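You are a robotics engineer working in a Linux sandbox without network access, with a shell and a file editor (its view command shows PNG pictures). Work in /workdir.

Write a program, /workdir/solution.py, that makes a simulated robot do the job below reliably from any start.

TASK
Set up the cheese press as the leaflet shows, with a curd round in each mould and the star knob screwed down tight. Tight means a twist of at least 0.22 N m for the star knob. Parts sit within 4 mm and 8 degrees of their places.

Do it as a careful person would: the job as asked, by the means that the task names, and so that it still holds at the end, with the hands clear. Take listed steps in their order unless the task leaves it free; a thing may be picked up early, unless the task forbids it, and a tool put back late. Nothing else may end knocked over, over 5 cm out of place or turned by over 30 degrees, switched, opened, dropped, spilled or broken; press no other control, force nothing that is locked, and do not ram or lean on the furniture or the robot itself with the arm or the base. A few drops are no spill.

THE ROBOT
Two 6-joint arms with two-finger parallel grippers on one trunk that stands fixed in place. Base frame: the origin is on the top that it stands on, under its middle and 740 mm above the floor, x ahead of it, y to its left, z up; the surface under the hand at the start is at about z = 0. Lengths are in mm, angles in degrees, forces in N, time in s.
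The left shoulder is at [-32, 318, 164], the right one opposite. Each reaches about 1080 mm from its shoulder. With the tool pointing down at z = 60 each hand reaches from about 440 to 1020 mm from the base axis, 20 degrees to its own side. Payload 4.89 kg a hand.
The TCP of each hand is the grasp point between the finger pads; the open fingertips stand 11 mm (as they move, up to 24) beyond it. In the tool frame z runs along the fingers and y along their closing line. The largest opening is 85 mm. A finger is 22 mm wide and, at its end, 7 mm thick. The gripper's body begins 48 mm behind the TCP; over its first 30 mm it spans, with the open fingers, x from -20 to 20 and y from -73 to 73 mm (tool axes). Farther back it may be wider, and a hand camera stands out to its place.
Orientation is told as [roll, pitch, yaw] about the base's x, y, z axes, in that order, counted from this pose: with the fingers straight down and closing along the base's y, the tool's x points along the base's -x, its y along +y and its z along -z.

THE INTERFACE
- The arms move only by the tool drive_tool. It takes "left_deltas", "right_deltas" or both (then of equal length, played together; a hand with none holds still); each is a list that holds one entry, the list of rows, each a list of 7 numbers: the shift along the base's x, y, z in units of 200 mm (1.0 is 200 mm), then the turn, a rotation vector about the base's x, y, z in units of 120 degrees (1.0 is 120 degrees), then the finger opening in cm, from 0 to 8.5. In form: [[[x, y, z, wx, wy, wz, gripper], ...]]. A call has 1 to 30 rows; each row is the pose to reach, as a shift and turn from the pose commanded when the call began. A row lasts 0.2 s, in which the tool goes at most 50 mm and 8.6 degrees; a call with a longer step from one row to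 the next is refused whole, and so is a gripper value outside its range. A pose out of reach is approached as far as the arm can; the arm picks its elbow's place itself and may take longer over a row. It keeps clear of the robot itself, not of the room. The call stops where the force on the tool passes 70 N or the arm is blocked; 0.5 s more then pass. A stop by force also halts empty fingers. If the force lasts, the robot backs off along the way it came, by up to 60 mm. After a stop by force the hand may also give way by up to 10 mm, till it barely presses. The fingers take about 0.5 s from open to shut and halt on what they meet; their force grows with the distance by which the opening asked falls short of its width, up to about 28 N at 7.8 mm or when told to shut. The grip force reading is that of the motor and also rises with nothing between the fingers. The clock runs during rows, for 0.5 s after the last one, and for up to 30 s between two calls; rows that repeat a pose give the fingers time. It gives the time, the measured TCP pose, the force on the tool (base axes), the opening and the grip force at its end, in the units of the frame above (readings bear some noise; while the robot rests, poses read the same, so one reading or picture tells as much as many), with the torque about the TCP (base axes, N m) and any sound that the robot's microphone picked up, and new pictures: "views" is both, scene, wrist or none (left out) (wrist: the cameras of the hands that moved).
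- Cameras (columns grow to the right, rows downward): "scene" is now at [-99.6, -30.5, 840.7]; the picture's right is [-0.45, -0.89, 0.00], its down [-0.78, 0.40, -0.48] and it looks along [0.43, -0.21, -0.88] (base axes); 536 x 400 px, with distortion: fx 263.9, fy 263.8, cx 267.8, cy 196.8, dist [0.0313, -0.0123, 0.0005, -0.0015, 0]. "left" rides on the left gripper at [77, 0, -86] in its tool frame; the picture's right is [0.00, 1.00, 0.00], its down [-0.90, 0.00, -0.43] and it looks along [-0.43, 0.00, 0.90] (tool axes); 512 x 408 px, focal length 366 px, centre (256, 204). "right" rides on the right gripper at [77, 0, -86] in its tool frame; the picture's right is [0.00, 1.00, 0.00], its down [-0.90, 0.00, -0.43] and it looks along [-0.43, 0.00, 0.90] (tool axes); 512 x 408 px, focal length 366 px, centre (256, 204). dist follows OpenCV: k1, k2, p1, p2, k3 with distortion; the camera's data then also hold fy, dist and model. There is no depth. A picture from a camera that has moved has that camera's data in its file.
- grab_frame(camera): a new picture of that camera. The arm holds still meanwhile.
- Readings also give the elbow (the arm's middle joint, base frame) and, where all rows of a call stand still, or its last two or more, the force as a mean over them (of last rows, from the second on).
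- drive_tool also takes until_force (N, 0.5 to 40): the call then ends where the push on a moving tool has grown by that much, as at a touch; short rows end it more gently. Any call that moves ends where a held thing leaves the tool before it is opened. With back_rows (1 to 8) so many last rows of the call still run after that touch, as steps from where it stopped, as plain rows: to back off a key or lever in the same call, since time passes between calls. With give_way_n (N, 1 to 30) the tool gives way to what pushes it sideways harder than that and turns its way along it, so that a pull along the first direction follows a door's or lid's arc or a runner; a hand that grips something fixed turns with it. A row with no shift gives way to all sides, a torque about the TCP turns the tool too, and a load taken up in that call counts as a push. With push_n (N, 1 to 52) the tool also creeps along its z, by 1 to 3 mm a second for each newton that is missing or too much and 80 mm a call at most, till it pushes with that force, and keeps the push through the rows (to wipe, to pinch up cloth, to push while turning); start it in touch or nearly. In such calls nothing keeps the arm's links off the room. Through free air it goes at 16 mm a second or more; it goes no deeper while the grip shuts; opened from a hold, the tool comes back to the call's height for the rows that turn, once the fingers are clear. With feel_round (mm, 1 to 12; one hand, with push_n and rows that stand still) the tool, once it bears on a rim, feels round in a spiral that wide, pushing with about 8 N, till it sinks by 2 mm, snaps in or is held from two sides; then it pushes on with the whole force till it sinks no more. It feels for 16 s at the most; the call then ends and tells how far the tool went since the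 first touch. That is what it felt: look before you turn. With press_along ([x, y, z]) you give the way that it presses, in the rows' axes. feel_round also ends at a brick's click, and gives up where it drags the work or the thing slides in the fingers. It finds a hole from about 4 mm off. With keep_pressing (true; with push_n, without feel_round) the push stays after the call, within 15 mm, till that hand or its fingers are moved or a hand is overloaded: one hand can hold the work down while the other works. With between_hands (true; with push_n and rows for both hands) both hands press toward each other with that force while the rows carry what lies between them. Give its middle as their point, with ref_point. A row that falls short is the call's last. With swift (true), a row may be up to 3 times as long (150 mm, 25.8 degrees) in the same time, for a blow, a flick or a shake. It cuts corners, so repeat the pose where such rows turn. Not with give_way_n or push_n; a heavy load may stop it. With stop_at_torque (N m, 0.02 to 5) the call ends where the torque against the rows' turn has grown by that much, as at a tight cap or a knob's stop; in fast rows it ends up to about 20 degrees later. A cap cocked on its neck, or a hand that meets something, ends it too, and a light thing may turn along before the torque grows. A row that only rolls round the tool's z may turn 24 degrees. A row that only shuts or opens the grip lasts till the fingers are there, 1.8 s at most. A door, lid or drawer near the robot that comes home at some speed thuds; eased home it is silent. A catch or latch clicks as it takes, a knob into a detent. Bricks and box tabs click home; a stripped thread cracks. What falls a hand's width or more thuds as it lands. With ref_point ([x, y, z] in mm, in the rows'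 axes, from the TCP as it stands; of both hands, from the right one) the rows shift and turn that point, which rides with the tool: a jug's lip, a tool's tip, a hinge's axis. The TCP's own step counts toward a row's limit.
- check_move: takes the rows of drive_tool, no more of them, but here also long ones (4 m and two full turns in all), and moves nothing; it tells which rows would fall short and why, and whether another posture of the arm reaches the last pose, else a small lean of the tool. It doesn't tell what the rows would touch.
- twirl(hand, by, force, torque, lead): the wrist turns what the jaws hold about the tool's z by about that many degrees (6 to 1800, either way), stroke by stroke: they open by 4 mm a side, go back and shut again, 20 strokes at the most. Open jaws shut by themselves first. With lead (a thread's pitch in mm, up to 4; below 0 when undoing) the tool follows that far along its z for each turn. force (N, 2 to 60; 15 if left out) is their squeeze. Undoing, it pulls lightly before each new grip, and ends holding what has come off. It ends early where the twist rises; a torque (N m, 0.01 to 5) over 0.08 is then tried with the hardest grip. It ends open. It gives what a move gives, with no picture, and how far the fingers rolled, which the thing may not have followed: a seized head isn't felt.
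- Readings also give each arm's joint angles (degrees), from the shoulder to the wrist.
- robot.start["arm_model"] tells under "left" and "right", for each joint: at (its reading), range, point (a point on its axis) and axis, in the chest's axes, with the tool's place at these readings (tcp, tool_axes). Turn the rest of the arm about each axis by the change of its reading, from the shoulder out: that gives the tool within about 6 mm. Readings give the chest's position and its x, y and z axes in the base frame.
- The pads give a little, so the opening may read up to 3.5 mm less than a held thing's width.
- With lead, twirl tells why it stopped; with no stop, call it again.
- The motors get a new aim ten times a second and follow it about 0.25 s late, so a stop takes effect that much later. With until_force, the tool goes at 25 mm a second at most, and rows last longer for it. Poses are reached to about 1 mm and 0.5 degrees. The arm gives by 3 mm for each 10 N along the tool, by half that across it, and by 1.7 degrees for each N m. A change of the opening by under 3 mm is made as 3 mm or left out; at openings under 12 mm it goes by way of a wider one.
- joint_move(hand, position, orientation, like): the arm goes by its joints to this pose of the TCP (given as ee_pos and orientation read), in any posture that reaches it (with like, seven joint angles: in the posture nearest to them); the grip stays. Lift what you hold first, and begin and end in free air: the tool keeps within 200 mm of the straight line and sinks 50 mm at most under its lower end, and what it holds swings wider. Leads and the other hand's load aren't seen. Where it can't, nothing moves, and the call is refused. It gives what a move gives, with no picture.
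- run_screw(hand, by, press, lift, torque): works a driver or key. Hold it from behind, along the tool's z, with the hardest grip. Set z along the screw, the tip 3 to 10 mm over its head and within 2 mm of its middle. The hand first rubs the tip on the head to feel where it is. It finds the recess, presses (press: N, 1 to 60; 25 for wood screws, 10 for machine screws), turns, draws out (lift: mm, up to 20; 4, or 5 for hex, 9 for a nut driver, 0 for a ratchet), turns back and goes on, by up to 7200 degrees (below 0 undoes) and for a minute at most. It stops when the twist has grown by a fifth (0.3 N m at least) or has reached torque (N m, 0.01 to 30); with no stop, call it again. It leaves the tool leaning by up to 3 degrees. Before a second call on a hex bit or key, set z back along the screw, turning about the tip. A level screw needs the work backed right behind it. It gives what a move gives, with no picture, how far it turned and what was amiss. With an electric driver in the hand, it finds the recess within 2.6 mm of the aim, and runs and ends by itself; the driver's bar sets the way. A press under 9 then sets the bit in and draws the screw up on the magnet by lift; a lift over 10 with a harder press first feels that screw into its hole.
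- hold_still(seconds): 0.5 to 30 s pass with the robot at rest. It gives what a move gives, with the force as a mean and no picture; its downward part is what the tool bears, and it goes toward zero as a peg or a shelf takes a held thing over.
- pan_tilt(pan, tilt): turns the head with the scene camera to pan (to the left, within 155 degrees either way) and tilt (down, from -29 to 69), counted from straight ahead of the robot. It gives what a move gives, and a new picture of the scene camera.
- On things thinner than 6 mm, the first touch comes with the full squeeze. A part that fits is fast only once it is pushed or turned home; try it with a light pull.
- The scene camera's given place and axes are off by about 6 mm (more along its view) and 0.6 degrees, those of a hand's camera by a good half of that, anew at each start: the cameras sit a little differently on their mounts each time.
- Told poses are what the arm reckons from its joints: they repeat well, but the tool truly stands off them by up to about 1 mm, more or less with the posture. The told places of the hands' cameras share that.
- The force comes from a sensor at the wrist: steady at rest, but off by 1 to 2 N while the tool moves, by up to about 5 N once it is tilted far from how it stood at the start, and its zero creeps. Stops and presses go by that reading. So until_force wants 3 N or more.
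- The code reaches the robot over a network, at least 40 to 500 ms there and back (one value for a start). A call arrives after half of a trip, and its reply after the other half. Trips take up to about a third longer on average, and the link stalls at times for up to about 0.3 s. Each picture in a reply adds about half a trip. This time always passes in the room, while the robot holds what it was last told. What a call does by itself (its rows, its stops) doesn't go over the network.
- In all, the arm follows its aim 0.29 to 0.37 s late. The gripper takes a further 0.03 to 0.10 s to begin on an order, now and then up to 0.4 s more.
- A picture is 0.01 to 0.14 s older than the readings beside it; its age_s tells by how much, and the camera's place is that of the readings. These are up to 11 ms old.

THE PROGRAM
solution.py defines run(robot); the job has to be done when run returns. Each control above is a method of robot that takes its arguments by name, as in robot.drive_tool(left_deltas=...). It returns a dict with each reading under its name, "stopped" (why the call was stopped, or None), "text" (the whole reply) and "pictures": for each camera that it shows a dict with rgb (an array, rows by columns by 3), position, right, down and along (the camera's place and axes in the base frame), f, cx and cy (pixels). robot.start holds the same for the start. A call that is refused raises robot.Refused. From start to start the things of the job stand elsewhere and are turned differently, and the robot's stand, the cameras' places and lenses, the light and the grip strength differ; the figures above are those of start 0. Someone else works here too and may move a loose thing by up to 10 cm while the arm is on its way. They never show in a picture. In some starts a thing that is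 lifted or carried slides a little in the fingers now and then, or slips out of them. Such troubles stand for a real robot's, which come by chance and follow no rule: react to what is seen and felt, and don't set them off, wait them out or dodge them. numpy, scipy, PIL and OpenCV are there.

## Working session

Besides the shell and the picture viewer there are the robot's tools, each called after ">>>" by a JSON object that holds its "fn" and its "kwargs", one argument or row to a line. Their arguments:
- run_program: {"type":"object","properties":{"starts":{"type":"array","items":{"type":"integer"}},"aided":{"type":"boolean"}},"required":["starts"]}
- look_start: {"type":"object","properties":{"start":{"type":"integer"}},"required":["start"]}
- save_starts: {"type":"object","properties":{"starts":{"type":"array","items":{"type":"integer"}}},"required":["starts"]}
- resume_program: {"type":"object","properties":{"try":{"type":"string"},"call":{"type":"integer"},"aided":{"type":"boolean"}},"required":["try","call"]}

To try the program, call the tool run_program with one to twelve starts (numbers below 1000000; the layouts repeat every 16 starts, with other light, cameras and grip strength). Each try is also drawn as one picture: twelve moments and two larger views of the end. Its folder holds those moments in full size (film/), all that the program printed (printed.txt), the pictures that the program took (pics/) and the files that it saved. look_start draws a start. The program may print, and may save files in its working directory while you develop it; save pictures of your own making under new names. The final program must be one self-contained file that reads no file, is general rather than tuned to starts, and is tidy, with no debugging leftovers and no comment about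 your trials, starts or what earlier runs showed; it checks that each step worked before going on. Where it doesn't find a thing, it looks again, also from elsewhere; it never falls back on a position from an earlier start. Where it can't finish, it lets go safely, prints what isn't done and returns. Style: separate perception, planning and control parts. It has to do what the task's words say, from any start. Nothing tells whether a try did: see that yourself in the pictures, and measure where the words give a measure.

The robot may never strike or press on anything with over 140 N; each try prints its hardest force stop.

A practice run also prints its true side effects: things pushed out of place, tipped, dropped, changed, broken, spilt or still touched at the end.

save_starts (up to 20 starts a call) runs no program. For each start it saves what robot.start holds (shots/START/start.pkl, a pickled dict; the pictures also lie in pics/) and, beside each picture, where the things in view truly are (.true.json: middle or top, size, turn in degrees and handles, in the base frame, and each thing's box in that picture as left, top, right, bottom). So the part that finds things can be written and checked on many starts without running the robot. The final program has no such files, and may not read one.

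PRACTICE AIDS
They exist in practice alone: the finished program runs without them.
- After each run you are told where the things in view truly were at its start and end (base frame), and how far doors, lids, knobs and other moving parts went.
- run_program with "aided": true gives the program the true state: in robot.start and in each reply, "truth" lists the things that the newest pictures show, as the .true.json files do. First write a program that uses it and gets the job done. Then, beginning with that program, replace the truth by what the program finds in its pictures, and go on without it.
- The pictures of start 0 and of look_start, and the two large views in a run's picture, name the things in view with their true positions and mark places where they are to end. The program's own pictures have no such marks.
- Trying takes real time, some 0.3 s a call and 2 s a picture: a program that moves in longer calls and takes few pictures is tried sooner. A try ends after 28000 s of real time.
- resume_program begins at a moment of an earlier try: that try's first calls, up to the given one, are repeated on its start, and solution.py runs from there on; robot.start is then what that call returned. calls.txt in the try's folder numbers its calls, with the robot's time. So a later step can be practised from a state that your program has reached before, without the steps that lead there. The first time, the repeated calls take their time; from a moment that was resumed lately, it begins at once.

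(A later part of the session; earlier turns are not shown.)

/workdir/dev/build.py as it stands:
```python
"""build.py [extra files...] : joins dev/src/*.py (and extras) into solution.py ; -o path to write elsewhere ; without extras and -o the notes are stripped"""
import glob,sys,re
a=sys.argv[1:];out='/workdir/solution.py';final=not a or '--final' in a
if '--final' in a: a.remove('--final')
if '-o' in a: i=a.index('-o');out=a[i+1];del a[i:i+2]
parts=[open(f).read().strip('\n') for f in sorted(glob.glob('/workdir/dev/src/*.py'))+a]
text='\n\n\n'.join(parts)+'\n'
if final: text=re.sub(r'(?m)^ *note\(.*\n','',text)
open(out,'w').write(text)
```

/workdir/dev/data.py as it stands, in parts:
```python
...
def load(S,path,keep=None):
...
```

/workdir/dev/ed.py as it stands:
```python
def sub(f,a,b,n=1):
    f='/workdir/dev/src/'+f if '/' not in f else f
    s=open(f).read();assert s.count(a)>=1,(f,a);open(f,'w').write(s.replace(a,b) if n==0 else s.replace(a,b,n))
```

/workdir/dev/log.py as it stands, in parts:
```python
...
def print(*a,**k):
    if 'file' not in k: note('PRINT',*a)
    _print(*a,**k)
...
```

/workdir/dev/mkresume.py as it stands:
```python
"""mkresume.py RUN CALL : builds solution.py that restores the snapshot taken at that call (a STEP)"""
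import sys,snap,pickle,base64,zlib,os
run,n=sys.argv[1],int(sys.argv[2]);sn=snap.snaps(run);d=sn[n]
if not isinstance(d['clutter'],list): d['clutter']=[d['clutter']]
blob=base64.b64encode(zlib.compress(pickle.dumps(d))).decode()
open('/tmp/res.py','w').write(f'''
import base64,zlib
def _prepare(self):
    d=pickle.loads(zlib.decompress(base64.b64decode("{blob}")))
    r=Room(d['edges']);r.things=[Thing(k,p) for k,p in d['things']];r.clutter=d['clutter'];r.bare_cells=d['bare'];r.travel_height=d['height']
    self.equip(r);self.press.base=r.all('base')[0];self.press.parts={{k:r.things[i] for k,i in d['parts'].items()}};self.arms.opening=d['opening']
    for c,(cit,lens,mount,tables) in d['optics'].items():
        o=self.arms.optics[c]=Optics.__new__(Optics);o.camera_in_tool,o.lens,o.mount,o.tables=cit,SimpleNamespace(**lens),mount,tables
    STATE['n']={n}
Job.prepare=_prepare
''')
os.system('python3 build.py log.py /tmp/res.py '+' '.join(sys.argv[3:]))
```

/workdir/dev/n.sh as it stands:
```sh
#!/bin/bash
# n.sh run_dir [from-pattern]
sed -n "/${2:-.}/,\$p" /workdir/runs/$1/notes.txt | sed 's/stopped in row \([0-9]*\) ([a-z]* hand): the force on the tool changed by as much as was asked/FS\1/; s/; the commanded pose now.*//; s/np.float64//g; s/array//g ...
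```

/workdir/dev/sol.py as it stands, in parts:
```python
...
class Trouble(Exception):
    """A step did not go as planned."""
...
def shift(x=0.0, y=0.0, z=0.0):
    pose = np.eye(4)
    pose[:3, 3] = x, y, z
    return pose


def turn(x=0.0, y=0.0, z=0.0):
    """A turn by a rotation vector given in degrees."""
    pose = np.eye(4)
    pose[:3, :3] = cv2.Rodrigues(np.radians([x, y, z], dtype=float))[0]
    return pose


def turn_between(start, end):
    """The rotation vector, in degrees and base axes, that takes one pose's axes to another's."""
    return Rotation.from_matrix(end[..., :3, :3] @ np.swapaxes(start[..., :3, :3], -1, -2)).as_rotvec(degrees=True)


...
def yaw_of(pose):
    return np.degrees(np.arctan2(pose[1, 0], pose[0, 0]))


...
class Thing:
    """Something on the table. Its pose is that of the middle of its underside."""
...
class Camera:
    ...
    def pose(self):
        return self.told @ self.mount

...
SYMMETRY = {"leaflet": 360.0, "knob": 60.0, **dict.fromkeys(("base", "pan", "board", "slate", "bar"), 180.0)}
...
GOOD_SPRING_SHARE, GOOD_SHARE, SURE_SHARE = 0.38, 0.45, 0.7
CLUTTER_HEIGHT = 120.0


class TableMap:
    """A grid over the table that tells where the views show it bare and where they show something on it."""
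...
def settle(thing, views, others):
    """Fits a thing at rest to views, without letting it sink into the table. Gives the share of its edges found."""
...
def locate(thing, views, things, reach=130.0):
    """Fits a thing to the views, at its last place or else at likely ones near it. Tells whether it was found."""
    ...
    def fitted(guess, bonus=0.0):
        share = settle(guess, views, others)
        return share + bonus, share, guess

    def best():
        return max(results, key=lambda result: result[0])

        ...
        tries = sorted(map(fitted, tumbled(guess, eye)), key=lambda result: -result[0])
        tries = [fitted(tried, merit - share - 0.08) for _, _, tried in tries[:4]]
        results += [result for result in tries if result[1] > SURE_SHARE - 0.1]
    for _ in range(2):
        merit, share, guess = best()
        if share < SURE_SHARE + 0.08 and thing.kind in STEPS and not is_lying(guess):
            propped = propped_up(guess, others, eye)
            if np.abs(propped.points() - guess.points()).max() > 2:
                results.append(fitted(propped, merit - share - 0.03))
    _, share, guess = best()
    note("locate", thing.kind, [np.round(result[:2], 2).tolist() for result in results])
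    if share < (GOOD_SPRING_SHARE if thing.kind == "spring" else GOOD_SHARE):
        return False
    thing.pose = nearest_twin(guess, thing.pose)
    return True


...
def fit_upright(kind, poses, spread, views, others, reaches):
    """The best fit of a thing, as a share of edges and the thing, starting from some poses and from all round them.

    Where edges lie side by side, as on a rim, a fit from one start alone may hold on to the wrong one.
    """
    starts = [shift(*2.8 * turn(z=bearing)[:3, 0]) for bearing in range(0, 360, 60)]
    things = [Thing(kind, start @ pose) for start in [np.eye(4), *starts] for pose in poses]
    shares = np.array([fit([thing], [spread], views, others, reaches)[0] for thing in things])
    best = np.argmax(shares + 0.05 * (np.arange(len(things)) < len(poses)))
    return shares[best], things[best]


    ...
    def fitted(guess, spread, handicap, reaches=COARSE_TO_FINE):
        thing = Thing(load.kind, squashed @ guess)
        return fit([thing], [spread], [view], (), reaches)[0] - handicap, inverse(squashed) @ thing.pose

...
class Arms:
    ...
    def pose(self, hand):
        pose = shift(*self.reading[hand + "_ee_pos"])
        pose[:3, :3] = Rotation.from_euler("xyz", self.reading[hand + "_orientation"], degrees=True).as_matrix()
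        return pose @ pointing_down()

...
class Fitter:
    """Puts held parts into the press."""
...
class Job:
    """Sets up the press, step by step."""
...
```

```bash
cd /workdir/dev; ./n.sh 044_start62 "STEP pan" 200 | head -14; grep -n "feel {" ../runs/044_start62/notes.txt | head -3 | cut -c1-150;  ./n.sh 044_start58 "STEP curd" 200 | grep -B6 -A5 "not between"
```

```text
76@210 STEP pan
76@210 plan pan left 0 0 30 59
78@215 locate pan [[0.86, 0.86]]
78@215 hover pan 1.0 [207.2 220.4 -0.7] 0.0
80@222 PRINT Setback: the hand was stopped on its way to the pan.
81@224 plan pan left 0 0 26 60
83@227 locate pan [[0.11, 0.11], [0.73, 0.52]]
83@227 hover pan 108.8 [300.5 244.3 0. ] 0.0
83@227 plan pan left 0 0 22 60
85@230 locate pan [[0.63, 0.63], [0.88, 0.63], [0.72, 0.58]]
85@230 hover pan 4.9 [299.6 248.2 0. ] 0.0
87@237 PRINT Setback: the hand was stopped on its way to the pan.
88@240 plan pan left 0 0 21 59
91@247 locate pan [[0.82, 0.82]]
7:80@222        feel {'until_force': 5.0} z 44.1 F [0.2, -0.8, 2.1] T [-0.05, -0.02, -0.02] w 7.6 0.6 stopped in row 24 (left hand): the force on the 
15:87@237        feel {'until_force': 5.0} z 42.8 F [0.0, 0.0, 1.2] T [-0.01, 0.04, 0.02] w 7.6 0.3 stopped in row 25 (left hand): the force on the to
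20:93@254        feel {'until_force': 5.0} z 30.2 F [0.4, 0.1, 0.4] T [-0.01, 0.04, 0.01] w 7.6 0.1  
135@304 STEP curd
135@304 plan curd right 0 -1 30 69
137@310 locate curd [[0.75, 0.75]]
137@310 hover curd 3.8 [547. -310.9 -0.4] 0.0
140@316 down 0.05 [-0.4 -0.4 0. ]
140@316 PRINT Setback: the curd is not between the fingers.
141@318 plan curd right 0 -1 30 73
143@322 locate curd [[0.08, 0.08], [1.08, 0.83], [0.68, 0.55]]
143@322 hover curd 72.1 [612.4 -280.6 -0.4] 0.0
143@322 plan curd right 0 1 30 72
145@326 locate curd [[0.77, 0.77]]
```

```bash
cd /workdir/dev; export OMP_NUM_THREADS=1 OPENBLAS_NUM_THREADS=1; cat > t32.py <<'E'
"""t32.py run... : locate, then extra starts round the result"""
import sol as S,numpy as np,data,sys,pickle,time
from sol import *
np.set_printoptions(precision=1,suppress=True,linewidth=200)
S.note=lambda *a:0;R={}
starts=[shift(*2.8*turn(z=b)[:3,0]) for b in range(0,360,60)]
for run in sys.argv[1:]:
    ns={int(l.split('@')[0]):l.split()[2] for l in open(f'/workdir/runs/{run}/notes.txt') if ' hover ' in l}
    for v in data.load(S,f'/workdir/runs/{run}/log.pkl',lambda l:l['n'] in ns):
        T=[Thing(k,p) for k,p in v.log['things']];kind=ns[v.log['n']]
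        t=min([t for t in T if t.kind==kind],key=lambda t:np.linalg.norm((t.middle-v.tool[:3,3])[:2]))
        if not locate(t,[v],T): continue
        O=[o for o in T if o is not t];s0=settle(Thing(kind,t.pose),[v],O)
        C=[Thing(kind,st@t.pose) for st in starts]+([Thing(kind,t.pose@turn(z=a)) for a in(-2,2)] if kind in SYMMETRY else [])
        sh=[settle(c,[v],O) for c in C];i=np.argmax(sh);R.setdefault(kind,[]).append(max(s0,sh[i]))
        if sh[i]>s0+0.04: print(run,v.log['n'],kind,i,round(s0,2),round(sh[i],2),C[i].middle-t.middle,turn_between(t.pose,C[i].pose),flush=True)
for k,s in sorted(R.items()): print(k,len(s),np.percentile(s,[0,10,50,90,100]).round(2).tolist())
E
(timeout 560 python3 t32.py $(cd ../runs; ls -d 043_*) > /tmp/a.txt 2>&1 &); timeout 560 python3 t32.py $(cd ../runs; ls -d 044_* 041_start45); sleep 5; cat /tmp/a.txt
```

```text
044_start62 85 pan 2 0.78 0.84 [-1.   2.6 -0.1] [-0.  -0.  -0.8]
bar 8 [0.91, 0.91, 0.92, 0.93, 0.93]
curd 19 [0.73, 0.74, 0.79, 0.84, 0.86]
follower 16 [0.66, 0.68, 0.78, 0.81, 0.81]
knob 9 [0.73, 0.81, 0.86, 0.88, 0.9]
mould 20 [0.88, 0.9, 0.92, 0.94, 0.94]
pan 14 [0.64, 0.83, 0.86, 0.9, 0.91]
spring 13 [0.57, 0.59, 0.68, 0.82, 0.88]
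washer 8 [0.8, 0.82, 0.9, 0.92, 0.93]
043_start49 250 spring 4 0.61 0.68 [-0.6 -0.2 -0.1] [-0. -0. -0.]
043_start51 285 spring 3 0.63 0.69 [0. 0. 0.] [0.  0.  0.3]
bar 11 [0.9, 0.9, 0.93, 0.93, 0.93]
curd 21 [0.74, 0.76, 0.79, 0.82, 0.84]
follower 17 [0.69, 0.71, 0.77, 0.79, 0.82]
knob 9 [0.76, 0.82, 0.86, 0.87, 0.87]
mould 19 [0.88, 0.9, 0.91, 0.94, 0.94]
pan 9 [0.84, 0.86, 0.89, 0.93, 0.96]
spring 11 [0.57, 0.66, 0.69, 0.73, 0.81]
washer 11 [0.8, 0.81, 0.86, 0.94, 0.94]
```

```bash
cd /workdir/dev; export OMP_NUM_THREADS=1 OPENBLAS_NUM_THREADS=1; python3 - <<'E'
from ed import sub
sub('16_stock.py','''    """The best fit of a thing, as a share of edges and the thing, starting from some poses and from all round them.

    Where edges lie side by side, as on a rim, a fit from one start alone may hold on to the wrong one.
    """
    starts = [shift(*2.8 * turn(z=bearing)[:3, 0]) for bearing in range(0, 360, 60)]
    things = [Thing(kind, start @ pose) for start in [np.eye(4), *starts] for pose in poses]
''','''    """The best fit of a thing, as a share of edges and the thing, from some poses and from all round them."""
    things = [Thing(kind, start @ pose) for start in [np.eye(4), *ALL_ROUND] for pose in poses]
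''')
sub('16_stock.py','''CLUTTER_HEIGHT = 120.0
''','''CLUTTER_HEIGHT = 120.0
# Where edges lie side by side, as on a rim, a fit may hold on to the wrong one. So it is also begun with these shifts.
ALL_ROUND = [shift(*2.8 * turn(z=bearing)[:3, 0]) for bearing in range(0, 360, 60)]
''')
sub('16_stock.py','''                results.append(fitted(propped, merit - share - 0.03))
''','''                results.append(fitted(propped, merit - share - 0.03))
    merit, share, guess = best()
    if share < SURE_SHARE + 0.12 and thing.kind != "spring":
        results += [fitted(Thing(thing.kind, start @ guess.pose), merit - share - 0.04) for start in ALL_ROUND]
''')
E
python3 build.py -o sol.py; python3 - <<'E'
import sol as S,numpy as np,data
from sol import *
np.set_printoptions(precision=1,suppress=True,linewidth=200)
S.note=print
for v in data.load(S,'/workdir/runs/044_start62/log.pkl',lambda l:l['n'] in (83,85,91)):
    T=[Thing(k,p) for k,p in v.log['things']];t=[t for t in T if t.kind=='pan'][0]
    print(locate(t,[v],T),t.middle,yaw_of(t.pose))
E
python3 mkresume.py 044_start63 102 && cat /tmp/stop1.py
```

```text
locate pan [[0.11, 0.11], [0.73, 0.52], [0.78, 0.61], [0.82, 0.64], [0.81, 0.64], [0.8, 0.63], [0.76, 0.58], [0.74, 0.57]]
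True [299.6 249.3  12.2] 98.46787796238539
locate pan [[0.63, 0.63], [0.88, 0.63], [0.72, 0.58], [0.89, 0.68], [0.95, 0.74], [1.05, 0.84], [1.01, 0.8], [0.95, 0.74], [0.86, 0.65]]
True [298.6 250.7  11.9] 98.45519218794036
locate pan [[0.82, 0.82]]
True [298.5 250.4  11.9] 98.13629455163012
_step1=Job.step
def _step2(self,kind):
    _step1(self,kind);raise Trouble('done')
Job.step=_step2
```

```bash
cd /workdir/dev; cat > /tmp/fn.py <<'E'
_confirm=Fitter.confirm
def _c(self,hand,kind,side):
    if not STATE.get('fn'): STATE['fn']=1;return False
    return _confirm(self,hand,kind,side)
Fitter.confirm=_c
_step1=Job.step
def _step2(self,kind):
    if kind=='curd': raise Trouble('done')
    _step1(self,kind)
Job.step=_step2
E
python3 mkresume.py 044_start63 102 /tmp/fn.py
```

```text
(no output)
```

>>> {"fn": "resume_program", "kwargs": {
  "try": "044_start63",
  "call": 102
}}

```text
start 63: the program ran to its end; ended at 824 s after 220 calls; force stops 0; side effects: none; picture: runs/045_start63/film.png
truly, at the start (base frame, mm): drip pan middle [-4.0, -222.0, 12.0], turned -119.0 degrees; cheese mould middle [329.0, 3.0, 28.0], turned -68.0 degrees; curd round middle [517.0, -164.0, 23.0], turned 54.0 degrees; wooden follower middle [458.0, -117.0, 26.0], turned 44.0 degrees; cheese mould middle [223.0, 59.0, 28.0], turned -156.0 degrees; curd round middle [553.0, -495.0, 23.0], turned 119.0 degrees; wooden follower middle [665.0, -182.0, 26.0], turned 145.0 degrees; press bar middle [333.0, -121.0, 8.0], turned 128.0 degrees; press spring middle [436.0, -246.0, 15.0], turned -178.0 degrees; thrust washer middle [259.0, -480.0, 5.0], turned 52.0 degrees; star knob middle [662.0, -438.0, 11.0], turned -176.0 degrees; leaflet middle [520.0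, 146.0, 133.0], turned -64.0 degrees; cheese slate middle [411.0, -420.0, 3.0], turned -45.0 degrees; press base middle [272.0, -223.0, 91.0], turned -45.0 degrees; drying board middle [547.0, -330.0, 14.0], turned -45.0 degrees
truly, at the end (base frame, mm): drip pan middle [271.0, -223.0, 37.0], turned 135.0 degrees; cheese mould middle [308.0, -260.0, 57.0], turned 52.0 degrees; curd round middle [517.0, -164.0, 23.0], turned 54.0 degrees; wooden follower middle [458.0, -117.0, 26.0], turned 44.0 degrees; cheese mould middle [233.0, -186.0, 57.0], turned -49.0 degrees; curd round middle [553.0, -495.0, 23.0], turned 119.0 degrees; wooden follower middle [665.0, -182.0, 26.0], turned 145.0 degrees; press bar middle [333.0, -121.0, 8.0], turned 128.0 degrees; press spring middle [436.0, -246.0, 15.0], turned -178.0 degrees; star knob middle [662.0, -438.0, 11.0], turned -176.0 degrees; press base middle [272.0, -223.0, 91.0], turned -45.0 degrees; cheese slate middle [411.0, -420.0, 3.0], turned -45.0 degrees; drying board middle [547.0, -330.0, 14.0], turned -45.0 degrees
A viewpoint was left out: there is no free way for the left arm.
A viewpoint was left out: there is no free way for the left arm.
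A viewpoint was left out: there is no free way for the left arm.
Setback: the mould is not where it was seen.
Setback: the mould was not found.
Stopped: done. Not done: curd, curd, follower, follower, bar, spring, washer, knob.
```

```bash
cd /workdir/dev; python3 build.py log.py; rm -rf /tmp/src_046; cp -r src /tmp/src_046
```

```text
(no output)
```

>>> {"fn": "run_program", "kwargs": {
  "starts": [64,65,66,67,68,69,70,79]
}}

```text
start 64: the program ran to its end; ended at 872 s after 345 calls; force stops 0; side effects: none; picture: runs/046_start64/film.png
truly, at the start (base frame, mm): drip pan middle [60.0, -118.0, 12.0], turned 53.0 degrees; cheese mould middle [268.0, -57.0, 28.0], turned -157.0 degrees; curd round middle [384.0, -526.0, 29.0], turned -169.0 degrees; wooden follower middle [420.0, -155.0, 26.0], turned 22.0 degrees; cheese mould middle [303.0, 35.0, 28.0], turned 138.0 degrees; curd round middle [690.0, -471.0, 23.0], turned 179.0 degrees; wooden follower middle [597.0, -561.0, 26.0], turned 71.0 degrees; press bar middle [358.0, -102.0, 8.0], turned 38.0 degrees; press spring middle [362.0, -217.0, 15.0], turned -99.0 degrees; thrust washer middle [436.0, -573.0, 11.0], turned -108.0 degrees; star knob middle [465.0, -336.0, 11.0], turned -60.0 degrees; cheese slate middle [399.0, -516.0, 3.0], turned -40.0 degrees; leaflet middle [705.0, -54.0, 133.0], turned -45.0 degrees; press base middle [271.0, -294.0, 91.0], turned -45.0 degrees; drying board middle [561.0, -376.0, 14.0], turned -35.0 degrees
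truly, at the end (base frame, mm): drip pan middle [271.0, -295.0, 37.0], turned -46.0 degrees; cheese mould middle [235.0, -258.0, 57.0], turned -127.0 degrees; wooden follower middle [235.0, -258.0, 104.0], turned 6.0 degrees; cheese mould middle [307.0, -332.0, 57.0], turned 17.0 degrees; wooden follower middle [307.0, -333.0, 104.0], turned 170.0 degrees; press bar middle [271.0, -296.0, 120.0], turned -45.0 degrees; press spring middle [270.0, -296.0, 143.0], turned 169.0 degrees; star knob middle [271.0, -295.0, 178.0], turned -146.0 degrees; press base middle [271.0, -295.0, 91.0], turned -46.0 degrees; cheese slate middle [399.0, -516.0, 3.0], turned -40.0 degrees; drying board middle [561.0, -377.0, 14.0], turned -35.0 degrees
Setback: the follower is not between the fingers.
The press is set up and its knob is tight.

start 65: the program ran to its end; ended at 987 s after 328 calls; force stops 0; side effects: none; picture: runs/046_start65/film.png
truly, at the start (base frame, mm): drip pan middle [32.0, -204.0, 12.0], turned -123.0 degrees; cheese mould middle [386.0, -204.0, 28.0], turned 121.0 degrees; curd round middle [394.0, -618.0, 26.0], turned 140.0 degrees; wooden follower middle [357.0, -455.0, 26.0], turned -46.0 degrees; cheese mould middle [230.0, -20.0, 28.0], turned 175.0 degrees; curd round middle [296.0, -609.0, 26.0], turned -36.0 degrees; wooden follower middle [695.0, -275.0, 26.0], turned 32.0 degrees; press bar middle [358.0, -68.0, 8.0], turned -142.0 degrees; press spring middle [429.0, -102.0, 15.0], turned -50.0 degrees; thrust washer middle [522.0, -216.0, 5.0], turned 44.0 degrees; star knob middle [541.0, -562.0, 11.0], turned -142.0 degrees; leaflet middle [558.0, 143.0, 133.0], turned -33.0 degrees; press base middle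 [271.0, -294.0, 91.0], turned -45.0 degrees
truly, at the end (base frame, mm): drip pan middle [271.0, -295.0, 37.0], turned 135.0 degrees; cheese mould middle [308.0, -332.0, 57.0], turned 76.0 degrees; curd round middle [233.0, -257.0, 55.0], turned -66.0 degrees; wooden follower middle [309.0, -331.0, 104.0], turned 0.0 degrees; cheese mould middle [235.0, -258.0, 57.0], turned -36.0 degrees; curd round middle [309.0, -333.0, 55.0], turned -33.0 degrees; wooden follower middle [235.0, -258.0, 104.0], turned 48.0 degrees; press bar middle [271.0, -295.0, 120.0], turned 135.0 degrees; press spring middle [272.0, -295.0, 143.0], turned -37.0 degrees; thrust washer middle [271.0, -294.0, 163.0], turned 30.0 degrees; star knob middle [271.0, -294.0, 178.0], turned 98.0 degrees; press base middle [271.0, -294.0, 91.0], turned -45.0 degrees; cheese slate middle [313.0, -550.0, 3.0], turned -39.0 degrees; drying board middle [547.0, -400.0, 14.0], turned -45.0 degrees
A viewpoint was left out: there is no free way for the left arm.
Setback: the hand was stopped on its way to the pan.
The press is set up and its knob is tight.

start 66: the program ran to its end; ended at 841 s after 312 calls; force stops 0; side effects: none; picture: runs/046_start66/film.png
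truly, at the start (base frame, mm): drip pan middle [-3.0, -179.0, 12.0], turned 52.0 degrees; cheese mould middle [348.0, -186.0, 28.0], turned 25.0 degrees; curd round middle [558.0, -535.0, 23.0], turned 84.0 degrees; wooden follower middle [478.0, -243.0, 26.0], turned -67.0 degrees; cheese mould middle [384.0, -47.0, 28.0], turned 151.0 degrees; curd round middle [222.0, -542.0, 23.0], turned 122.0 degrees; wooden follower middle [658.0, -325.0, 26.0], turned -148.0 degrees; press bar middle [178.0, -69.0, 8.0], turned -167.0 degrees; press spring middle [433.0, -396.0, 15.0], turned -169.0 degrees; thrust washer middle [440.0, -540.0, 11.0], turned -142.0 degrees; star knob middle [381.0, -449.0, 17.0], turned 2.0 degrees; leaflet middle [592.0, 103.0, 133.0], turned -32.0 degrees; press base middle [272.0, -294.0, 91.0], turned -45.0 degrees
truly, at the end (base frame, mm): drip pan middle [270.0, -293.0, 37.0], turned -46.0 degrees; cheese mould middle [306.0, -331.0, 57.0], turned -20.0 degrees; curd round middle [306.0, -332.0, 55.0], turned 146.0 degrees; wooden follower middle [306.0, -331.0, 104.0], turned -22.0 degrees; cheese mould middle [234.0, -255.0, 57.0], turned 123.0 degrees; curd round middle [234.0, -255.0, 55.0], turned -103.0 degrees; wooden follower middle [234.0, -256.0, 104.0], turned -133.0 degrees; press bar middle [270.0, -295.0, 120.0], turned 133.0 degrees; press spring middle [270.0, -295.0, 143.0], turned -137.0 degrees; star knob middle [270.0, -294.0, 178.0], turned -89.0 degrees; press base middle [270.0, -295.0, 91.0], turned -46.0 degrees; cheese slate middle [411.0, -490.0, 3.0], turned -45.0 degrees; drying board middle [547.0, -400.0, 14.0], turned -45.0 degrees
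The press is set up and its knob is tight.

start 67: the program ran to its end; ended at 1008 s after 359 calls; force stops 0; side effects: none; picture: runs/046_start67/film.png
truly, at the start (base frame, mm): drip pan middle [71.0, -96.0, 12.0], turned 53.0 degrees; cheese mould middle [347.0, -108.0, 28.0], turned -162.0 degrees; curd round middle [316.0, -572.0, 23.0], turned -156.0 degrees; wooden follower middle [534.0, -185.0, 26.0], turned -33.0 degrees; cheese mould middle [251.0, -17.0, 28.0], turned 33.0 degrees; curd round middle [604.0, -240.0, 23.0], turned 176.0 degrees; wooden follower middle [392.0, -523.0, 26.0], turned 79.0 degrees; press bar middle [170.0, -342.0, 8.0], turned -58.0 degrees; press spring middle [400.0, -428.0, 9.0], turned 137.0 degrees; thrust washer middle [518.0, -328.0, 13.0], turned -144.0 degrees; star knob middle [644.0, -449.0, 11.0], turned 92.0 degrees; leaflet middle [567.0, 105.0, 133.0], turned -27.0 degrees; drying board middle [510.0, -289.0, 14.0], turned -48.0 degrees; press base middle [272.0, -223.0, 91.0], turned -45.0 degrees
truly, at the end (base frame, mm): drip pan middle [270.0, -223.0, 37.0], turned 135.0 degrees; cheese mould middle [232.0, -186.0, 57.0], turned -131.0 degrees; wooden follower middle [307.0, -260.0, 104.0], turned -44.0 degrees; cheese mould middle [307.0, -260.0, 57.0], turned -57.0 degrees; wooden follower middle [233.0, -187.0, 104.0], turned 139.0 degrees; press bar middle [271.0, -224.0, 120.0], turned -44.0 degrees; press spring middle [271.0, -223.0, 143.0], turned -42.0 degrees; thrust washer middle [272.0, -224.0, 163.0], turned -133.0 degrees; star knob middle [271.0, -224.0, 178.0], turned -4.0 degrees; press base middle [271.0, -224.0, 91.0], turned -45.0 degrees; cheese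 slate middle [444.0, -392.0, 3.0], turned -42.0 degrees; drying board middle [510.0, -289.0, 14.0], turned -48.0 degrees
A viewpoint was left out: there is no free way for the left arm.
A viewpoint was left out: there is no free way for the left arm.
Setback: the left arm fell short.
Setback: the left arm fell short.
A rest was left out: there is no free way for the right arm.
A rest was left out: there is no free way for the right arm.
A rest was left out: there is no free way for the right arm.
Setback: the right arm fell short.
Setback: the right arm fell short.
The press is set up and its knob is tight.

start 68: the program ran to its end; ended at 839 s after 328 calls; force stops 0; side effects: none; picture: runs/046_start68/film.png
truly, at the start (base frame, mm): drip pan middle [2.0, -222.0, 12.0], turned -95.0 degrees; cheese mould middle [197.0, -98.0, 28.0], turned -13.0 degrees; curd round middle [415.0, -482.0, 23.0], turned 100.0 degrees; wooden follower middle [510.0, -588.0, 26.0], turned 52.0 degrees; cheese mould middle [225.0, 15.0, 28.0], turned 166.0 degrees; wooden follower middle [606.0, -307.0, 26.0], turned 175.0 degrees; press bar middle [378.0, -244.0, 8.0], turned -39.0 degrees; press spring middle [424.0, -160.0, 15.0], turned -94.0 degrees; thrust washer middle [458.0, -399.0, 5.0], turned 71.0 degrees; star knob middle [513.0, -333.0, 19.0], turned 140.0 degrees; leaflet middle [609.0, 33.0, 133.0], turned -60.0 degrees; drying board middle [568.0, -399.0, 14.0], turned -45.0 degrees; cheese slate middle [277.0, -535.0, 3.0], turned -54.0 degrees; press base middle [272.0, -294.0, 91.0], turned -45.0 degrees
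truly, at the end (base frame, mm): drip pan middle [272.0, -296.0, 37.0], turned -45.0 degrees; cheese mould middle [308.0, -332.0, 57.0], turned -43.0 degrees; wooden follower middle [309.0, -332.0, 104.0], turned 113.0 degrees; cheese mould middle [235.0, -260.0, 57.0], turned 30.0 degrees; wooden follower middle [235.0, -259.0, 104.0], turned -168.0 degrees; press bar middle [271.0, -296.0, 120.0], turned -45.0 degrees; star knob middle [271.0, -295.0, 178.0], turned 25.0 degrees; press base middle [271.0, -295.0, 91.0], turned -45.0 degrees; cheese slate middle [277.0, -535.0, 3.0], turned -54.0 degrees
Setback: the right arm was stopped: stopped in row 6 (right hand): the held thing left the tool; the commanded pose is now the measured one.
Setback: the follower has slipped out of the fingers.
The press is set up and its knob is tight.

start 69: the program ran to its end; ended at 842 s after 326 calls; force stops 0; side effects: none; picture: runs/046_start69/film.png
truly, at the start (base frame, mm): drip pan middle [115.0, 160.0, 12.0], turned -124.0 degrees; cheese mould middle [-94.0, -59.0, 28.0], turned 120.0 degrees; curd round middle [441.0, -474.0, 23.0], turned 104.0 degrees; wooden follower middle [610.0, -339.0, 26.0], turned -63.0 degrees; cheese mould middle [286.0, 9.0, 28.0], turned 53.0 degrees; wooden follower middle [594.0, -190.0, 26.0], turned 176.0 degrees; press bar middle [38.0, -184.0, 8.0], turned -47.0 degrees; press spring middle [316.0, -94.0, 15.0], turned 80.0 degrees; thrust washer middle [407.0, -132.0, 13.0], turned 156.0 degrees; star knob middle [383.0, -284.0, 11.0], turned -162.0 degrees; leaflet middle [567.0, 206.0, 133.0], turned -56.0 degrees; drying board middle [449.0, -207.0, 14.0], turned -42.0 degrees; cheese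 slate middle [340.0, -349.0, 3.0], turned -45.0 degrees
truly, at the end (base frame, mm): drip pan middle [199.0, -152.0, 37.0], turned 135.0 degrees; cheese mould middle [162.0, -115.0, 57.0], turned 31.0 degrees; wooden follower middle [162.0, -116.0, 104.0], turned -18.0 degrees; cheese mould middle [235.0, -188.0, 57.0], turned 174.0 degrees; wooden follower middle [237.0, -188.0, 104.0], turned 159.0 degrees; press bar middle [201.0, -152.0, 120.0], turned -44.0 degrees; press spring middle [200.0, -152.0, 143.0], turned 49.0 degrees; star knob middle [200.0, -152.0, 178.0], turned 70.0 degrees; press base middle [200.0, -152.0, 91.0], turned -45.0 degrees; cheese slate middle [340.0, -349.0, 3.0], turned -45.0 degrees; drying board middle [449.0, -207.0, 14.0], turned -42.0 degrees
The press is set up and its knob is tight.

start 70: the program ran to its end; ended at 1001 s after 342 calls; force stops 0; side effects: none; picture: runs/046_start70/film.png
truly, at the start (base frame, mm): drip pan middle [13.0, -299.0, 12.0], turned 38.0 degrees; cheese mould middle [322.0, -46.0, 28.0], turned -60.0 degrees; curd round middle [440.0, -448.0, 26.0], turned 11.0 degrees; cheese mould middle [85.0, -79.0, 28.0], turned 178.0 degrees; curd round middle [451.0, -642.0, 23.0], turned 105.0 degrees; wooden follower middle [603.0, -582.0, 26.0], turned -12.0 degrees; press bar middle [378.0, -166.0, 8.0], turned -179.0 degrees; press spring middle [682.0, -437.0, 15.0], turned 81.0 degrees; thrust washer middle [576.0, -320.0, 5.0], turned -162.0 degrees; star knob middle [436.0, -291.0, 11.0], turned 27.0 degrees; leaflet middle [643.0, -59.0, 133.0], turned -59.0 degrees
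truly, at the end (base frame, mm): drip pan middle [273.0, -291.0, 37.0], turned -48.0 degrees; cheese mould middle [239.0, -252.0, 57.0], turned 56.0 degrees; wooden follower middle [239.0, -253.0, 104.0], turned -173.0 degrees; cheese mould middle [307.0, -330.0, 57.0], turned 175.0 degrees; wooden follower middle [308.0, -330.0, 104.0], turned 0.0 degrees; press bar middle [274.0, -292.0, 120.0], turned 132.0 degrees; thrust washer middle [274.0, -291.0, 163.0], turned 151.0 degrees; star knob middle [274.0, -291.0, 178.0], turned -88.0 degrees; press base middle [274.0, -291.0, 91.0], turned -48.0 degrees; cheese slate middle [442.0, -512.0, 3.0], turned -20.0 degrees; drying board middle [547.0, -400.0, 14.0], turned -45.0 degrees
A viewpoint was left out: there is no free way for the left arm.
A viewpoint was left out: there is no free way for the left arm.
A viewpoint was left out: there is no free way for the left arm.
Setback: the left arm was stopped: stopped in row 9 (left hand): the held thing left the tool; the commanded pose is now the measured one.
Setback: the pan has slipped out of the fingers.
A rest was left out: there is no free way for the right arm.
Setback: the right arm was stopped: stopped in row 14 (right hand): the held thing left the tool; the commanded pose is now the measured one.
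The press is set up and its knob is tight.

start 79: the program ran to its end; ended at 791 s after 320 calls; force stops 0; side effects: none; picture: runs/046_start79/film.png
truly, at the start (base frame, mm): drip pan middle [-4.0, -222.0, 12.0], turned -119.0 degrees; cheese mould middle [329.0, 3.0, 28.0], turned -68.0 degrees; curd round middle [517.0, -164.0, 23.0], turned 54.0 degrees; wooden follower middle [458.0, -117.0, 26.0], turned 44.0 degrees; cheese mould middle [223.0, 59.0, 28.0], turned -156.0 degrees; curd round middle [553.0, -495.0, 23.0], turned 119.0 degrees; wooden follower middle [665.0, -182.0, 26.0], turned 145.0 degrees; press bar middle [333.0, -121.0, 8.0], turned 128.0 degrees; press spring middle [436.0, -246.0, 15.0], turned -178.0 degrees; star knob middle [662.0, -438.0, 11.0], turned -176.0 degrees; leaflet middle [520.0, 146.0, 133.0], turned -64.0 degrees; cheese slate middle [411.0, -420.0, 3.0], turned -45.0 degrees; drying board middle [547.0, -330.0, 14.0], turned -45.0 degrees; press base middle [272.0, -223.0, 91.0], turned -45.0 degrees
truly, at the end (base frame, mm): drip pan middle [272.0, -225.0, 37.0], turned 135.0 degrees; cheese mould middle [309.0, -260.0, 57.0], turned -81.0 degrees; curd round middle [308.0, -261.0, 55.0], turned 38.0 degrees; wooden follower middle [235.0, -189.0, 104.0], turned 44.0 degrees; cheese mould middle [235.0, -189.0, 57.0], turned 8.0 degrees; wooden follower middle [309.0, -260.0, 104.0], turned 142.0 degrees; press bar middle [272.0, -224.0, 120.0], turned 136.0 degrees; press spring middle [271.0, -223.0, 143.0], turned -148.0 degrees; star knob middle [271.0, -224.0, 178.0], turned 98.0 degrees; press base middle [271.0, -224.0, 91.0], turned -45.0 degrees; cheese slate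 middle [411.0, -420.0, 3.0], turned -45.0 degrees; drying board middle [547.0, -330.0, 14.0], turned -45.0 degrees
Setback: the mould is not between the fingers.
The press is set up and its knob is tight.
```

```bash
cd /workdir; ls; ls dev; wc -l dev/src/* solution.py
```

```text
dev
pics
runs
shots
solution.py
start0
view
aid.py
aid_truth.py
build.py
cal10.pkl
cal15.pkl
cal8.pkl
cam.py
cy.py
data.py
e_orbit.py
e_survey.py
ed.py
fake.py
kin0.py
layouts.py
log.py
mkmid.py
mkresume.py
mktruth.py
mont.py
n.sh
ov.py
probe.py
show.py
snap.py
sol.py
solution_021.py
src
t1.py
t10.py
t11.py
t12.py
t13.py
t14.py
t15.py
t16.py
t17.py
t18.py
t19.py
t2.py
t20.py
t21.py
t21b.py
t22.py
t23.py
t24.py
t25.py
t26.py
t27.py
t28.py
t29.py
t3.py
t30.py
t31.py
t32.py
t4.py
t5.py
t6.py
t7.py
t8.py
t9.py
tmp.py
v.py
x.sh
xctl.py
xg.sh
xlib.py
    95 dev/src/00_head.py
   176 dev/src/05_shapes.py
   172 dev/src/10_view.py
   131 dev/src/12_fit.py
   202 dev/src/14_search.py
   308 dev/src/16_stock.py
   129 dev/src/20_kin.py
   176 dev/src/25_room.py
    88 dev/src/27_survey.py
   241 dev/src/30_grasp.py
    45 dev/src/32_press.py
   112 dev/src/40_control.py
    72 dev/src/45_moves.py
    89 dev/src/50_scout.py
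   284 dev/src/55_handle.py
   133 dev/src/60_job.py
  2537 solution.py
  4990 total
```

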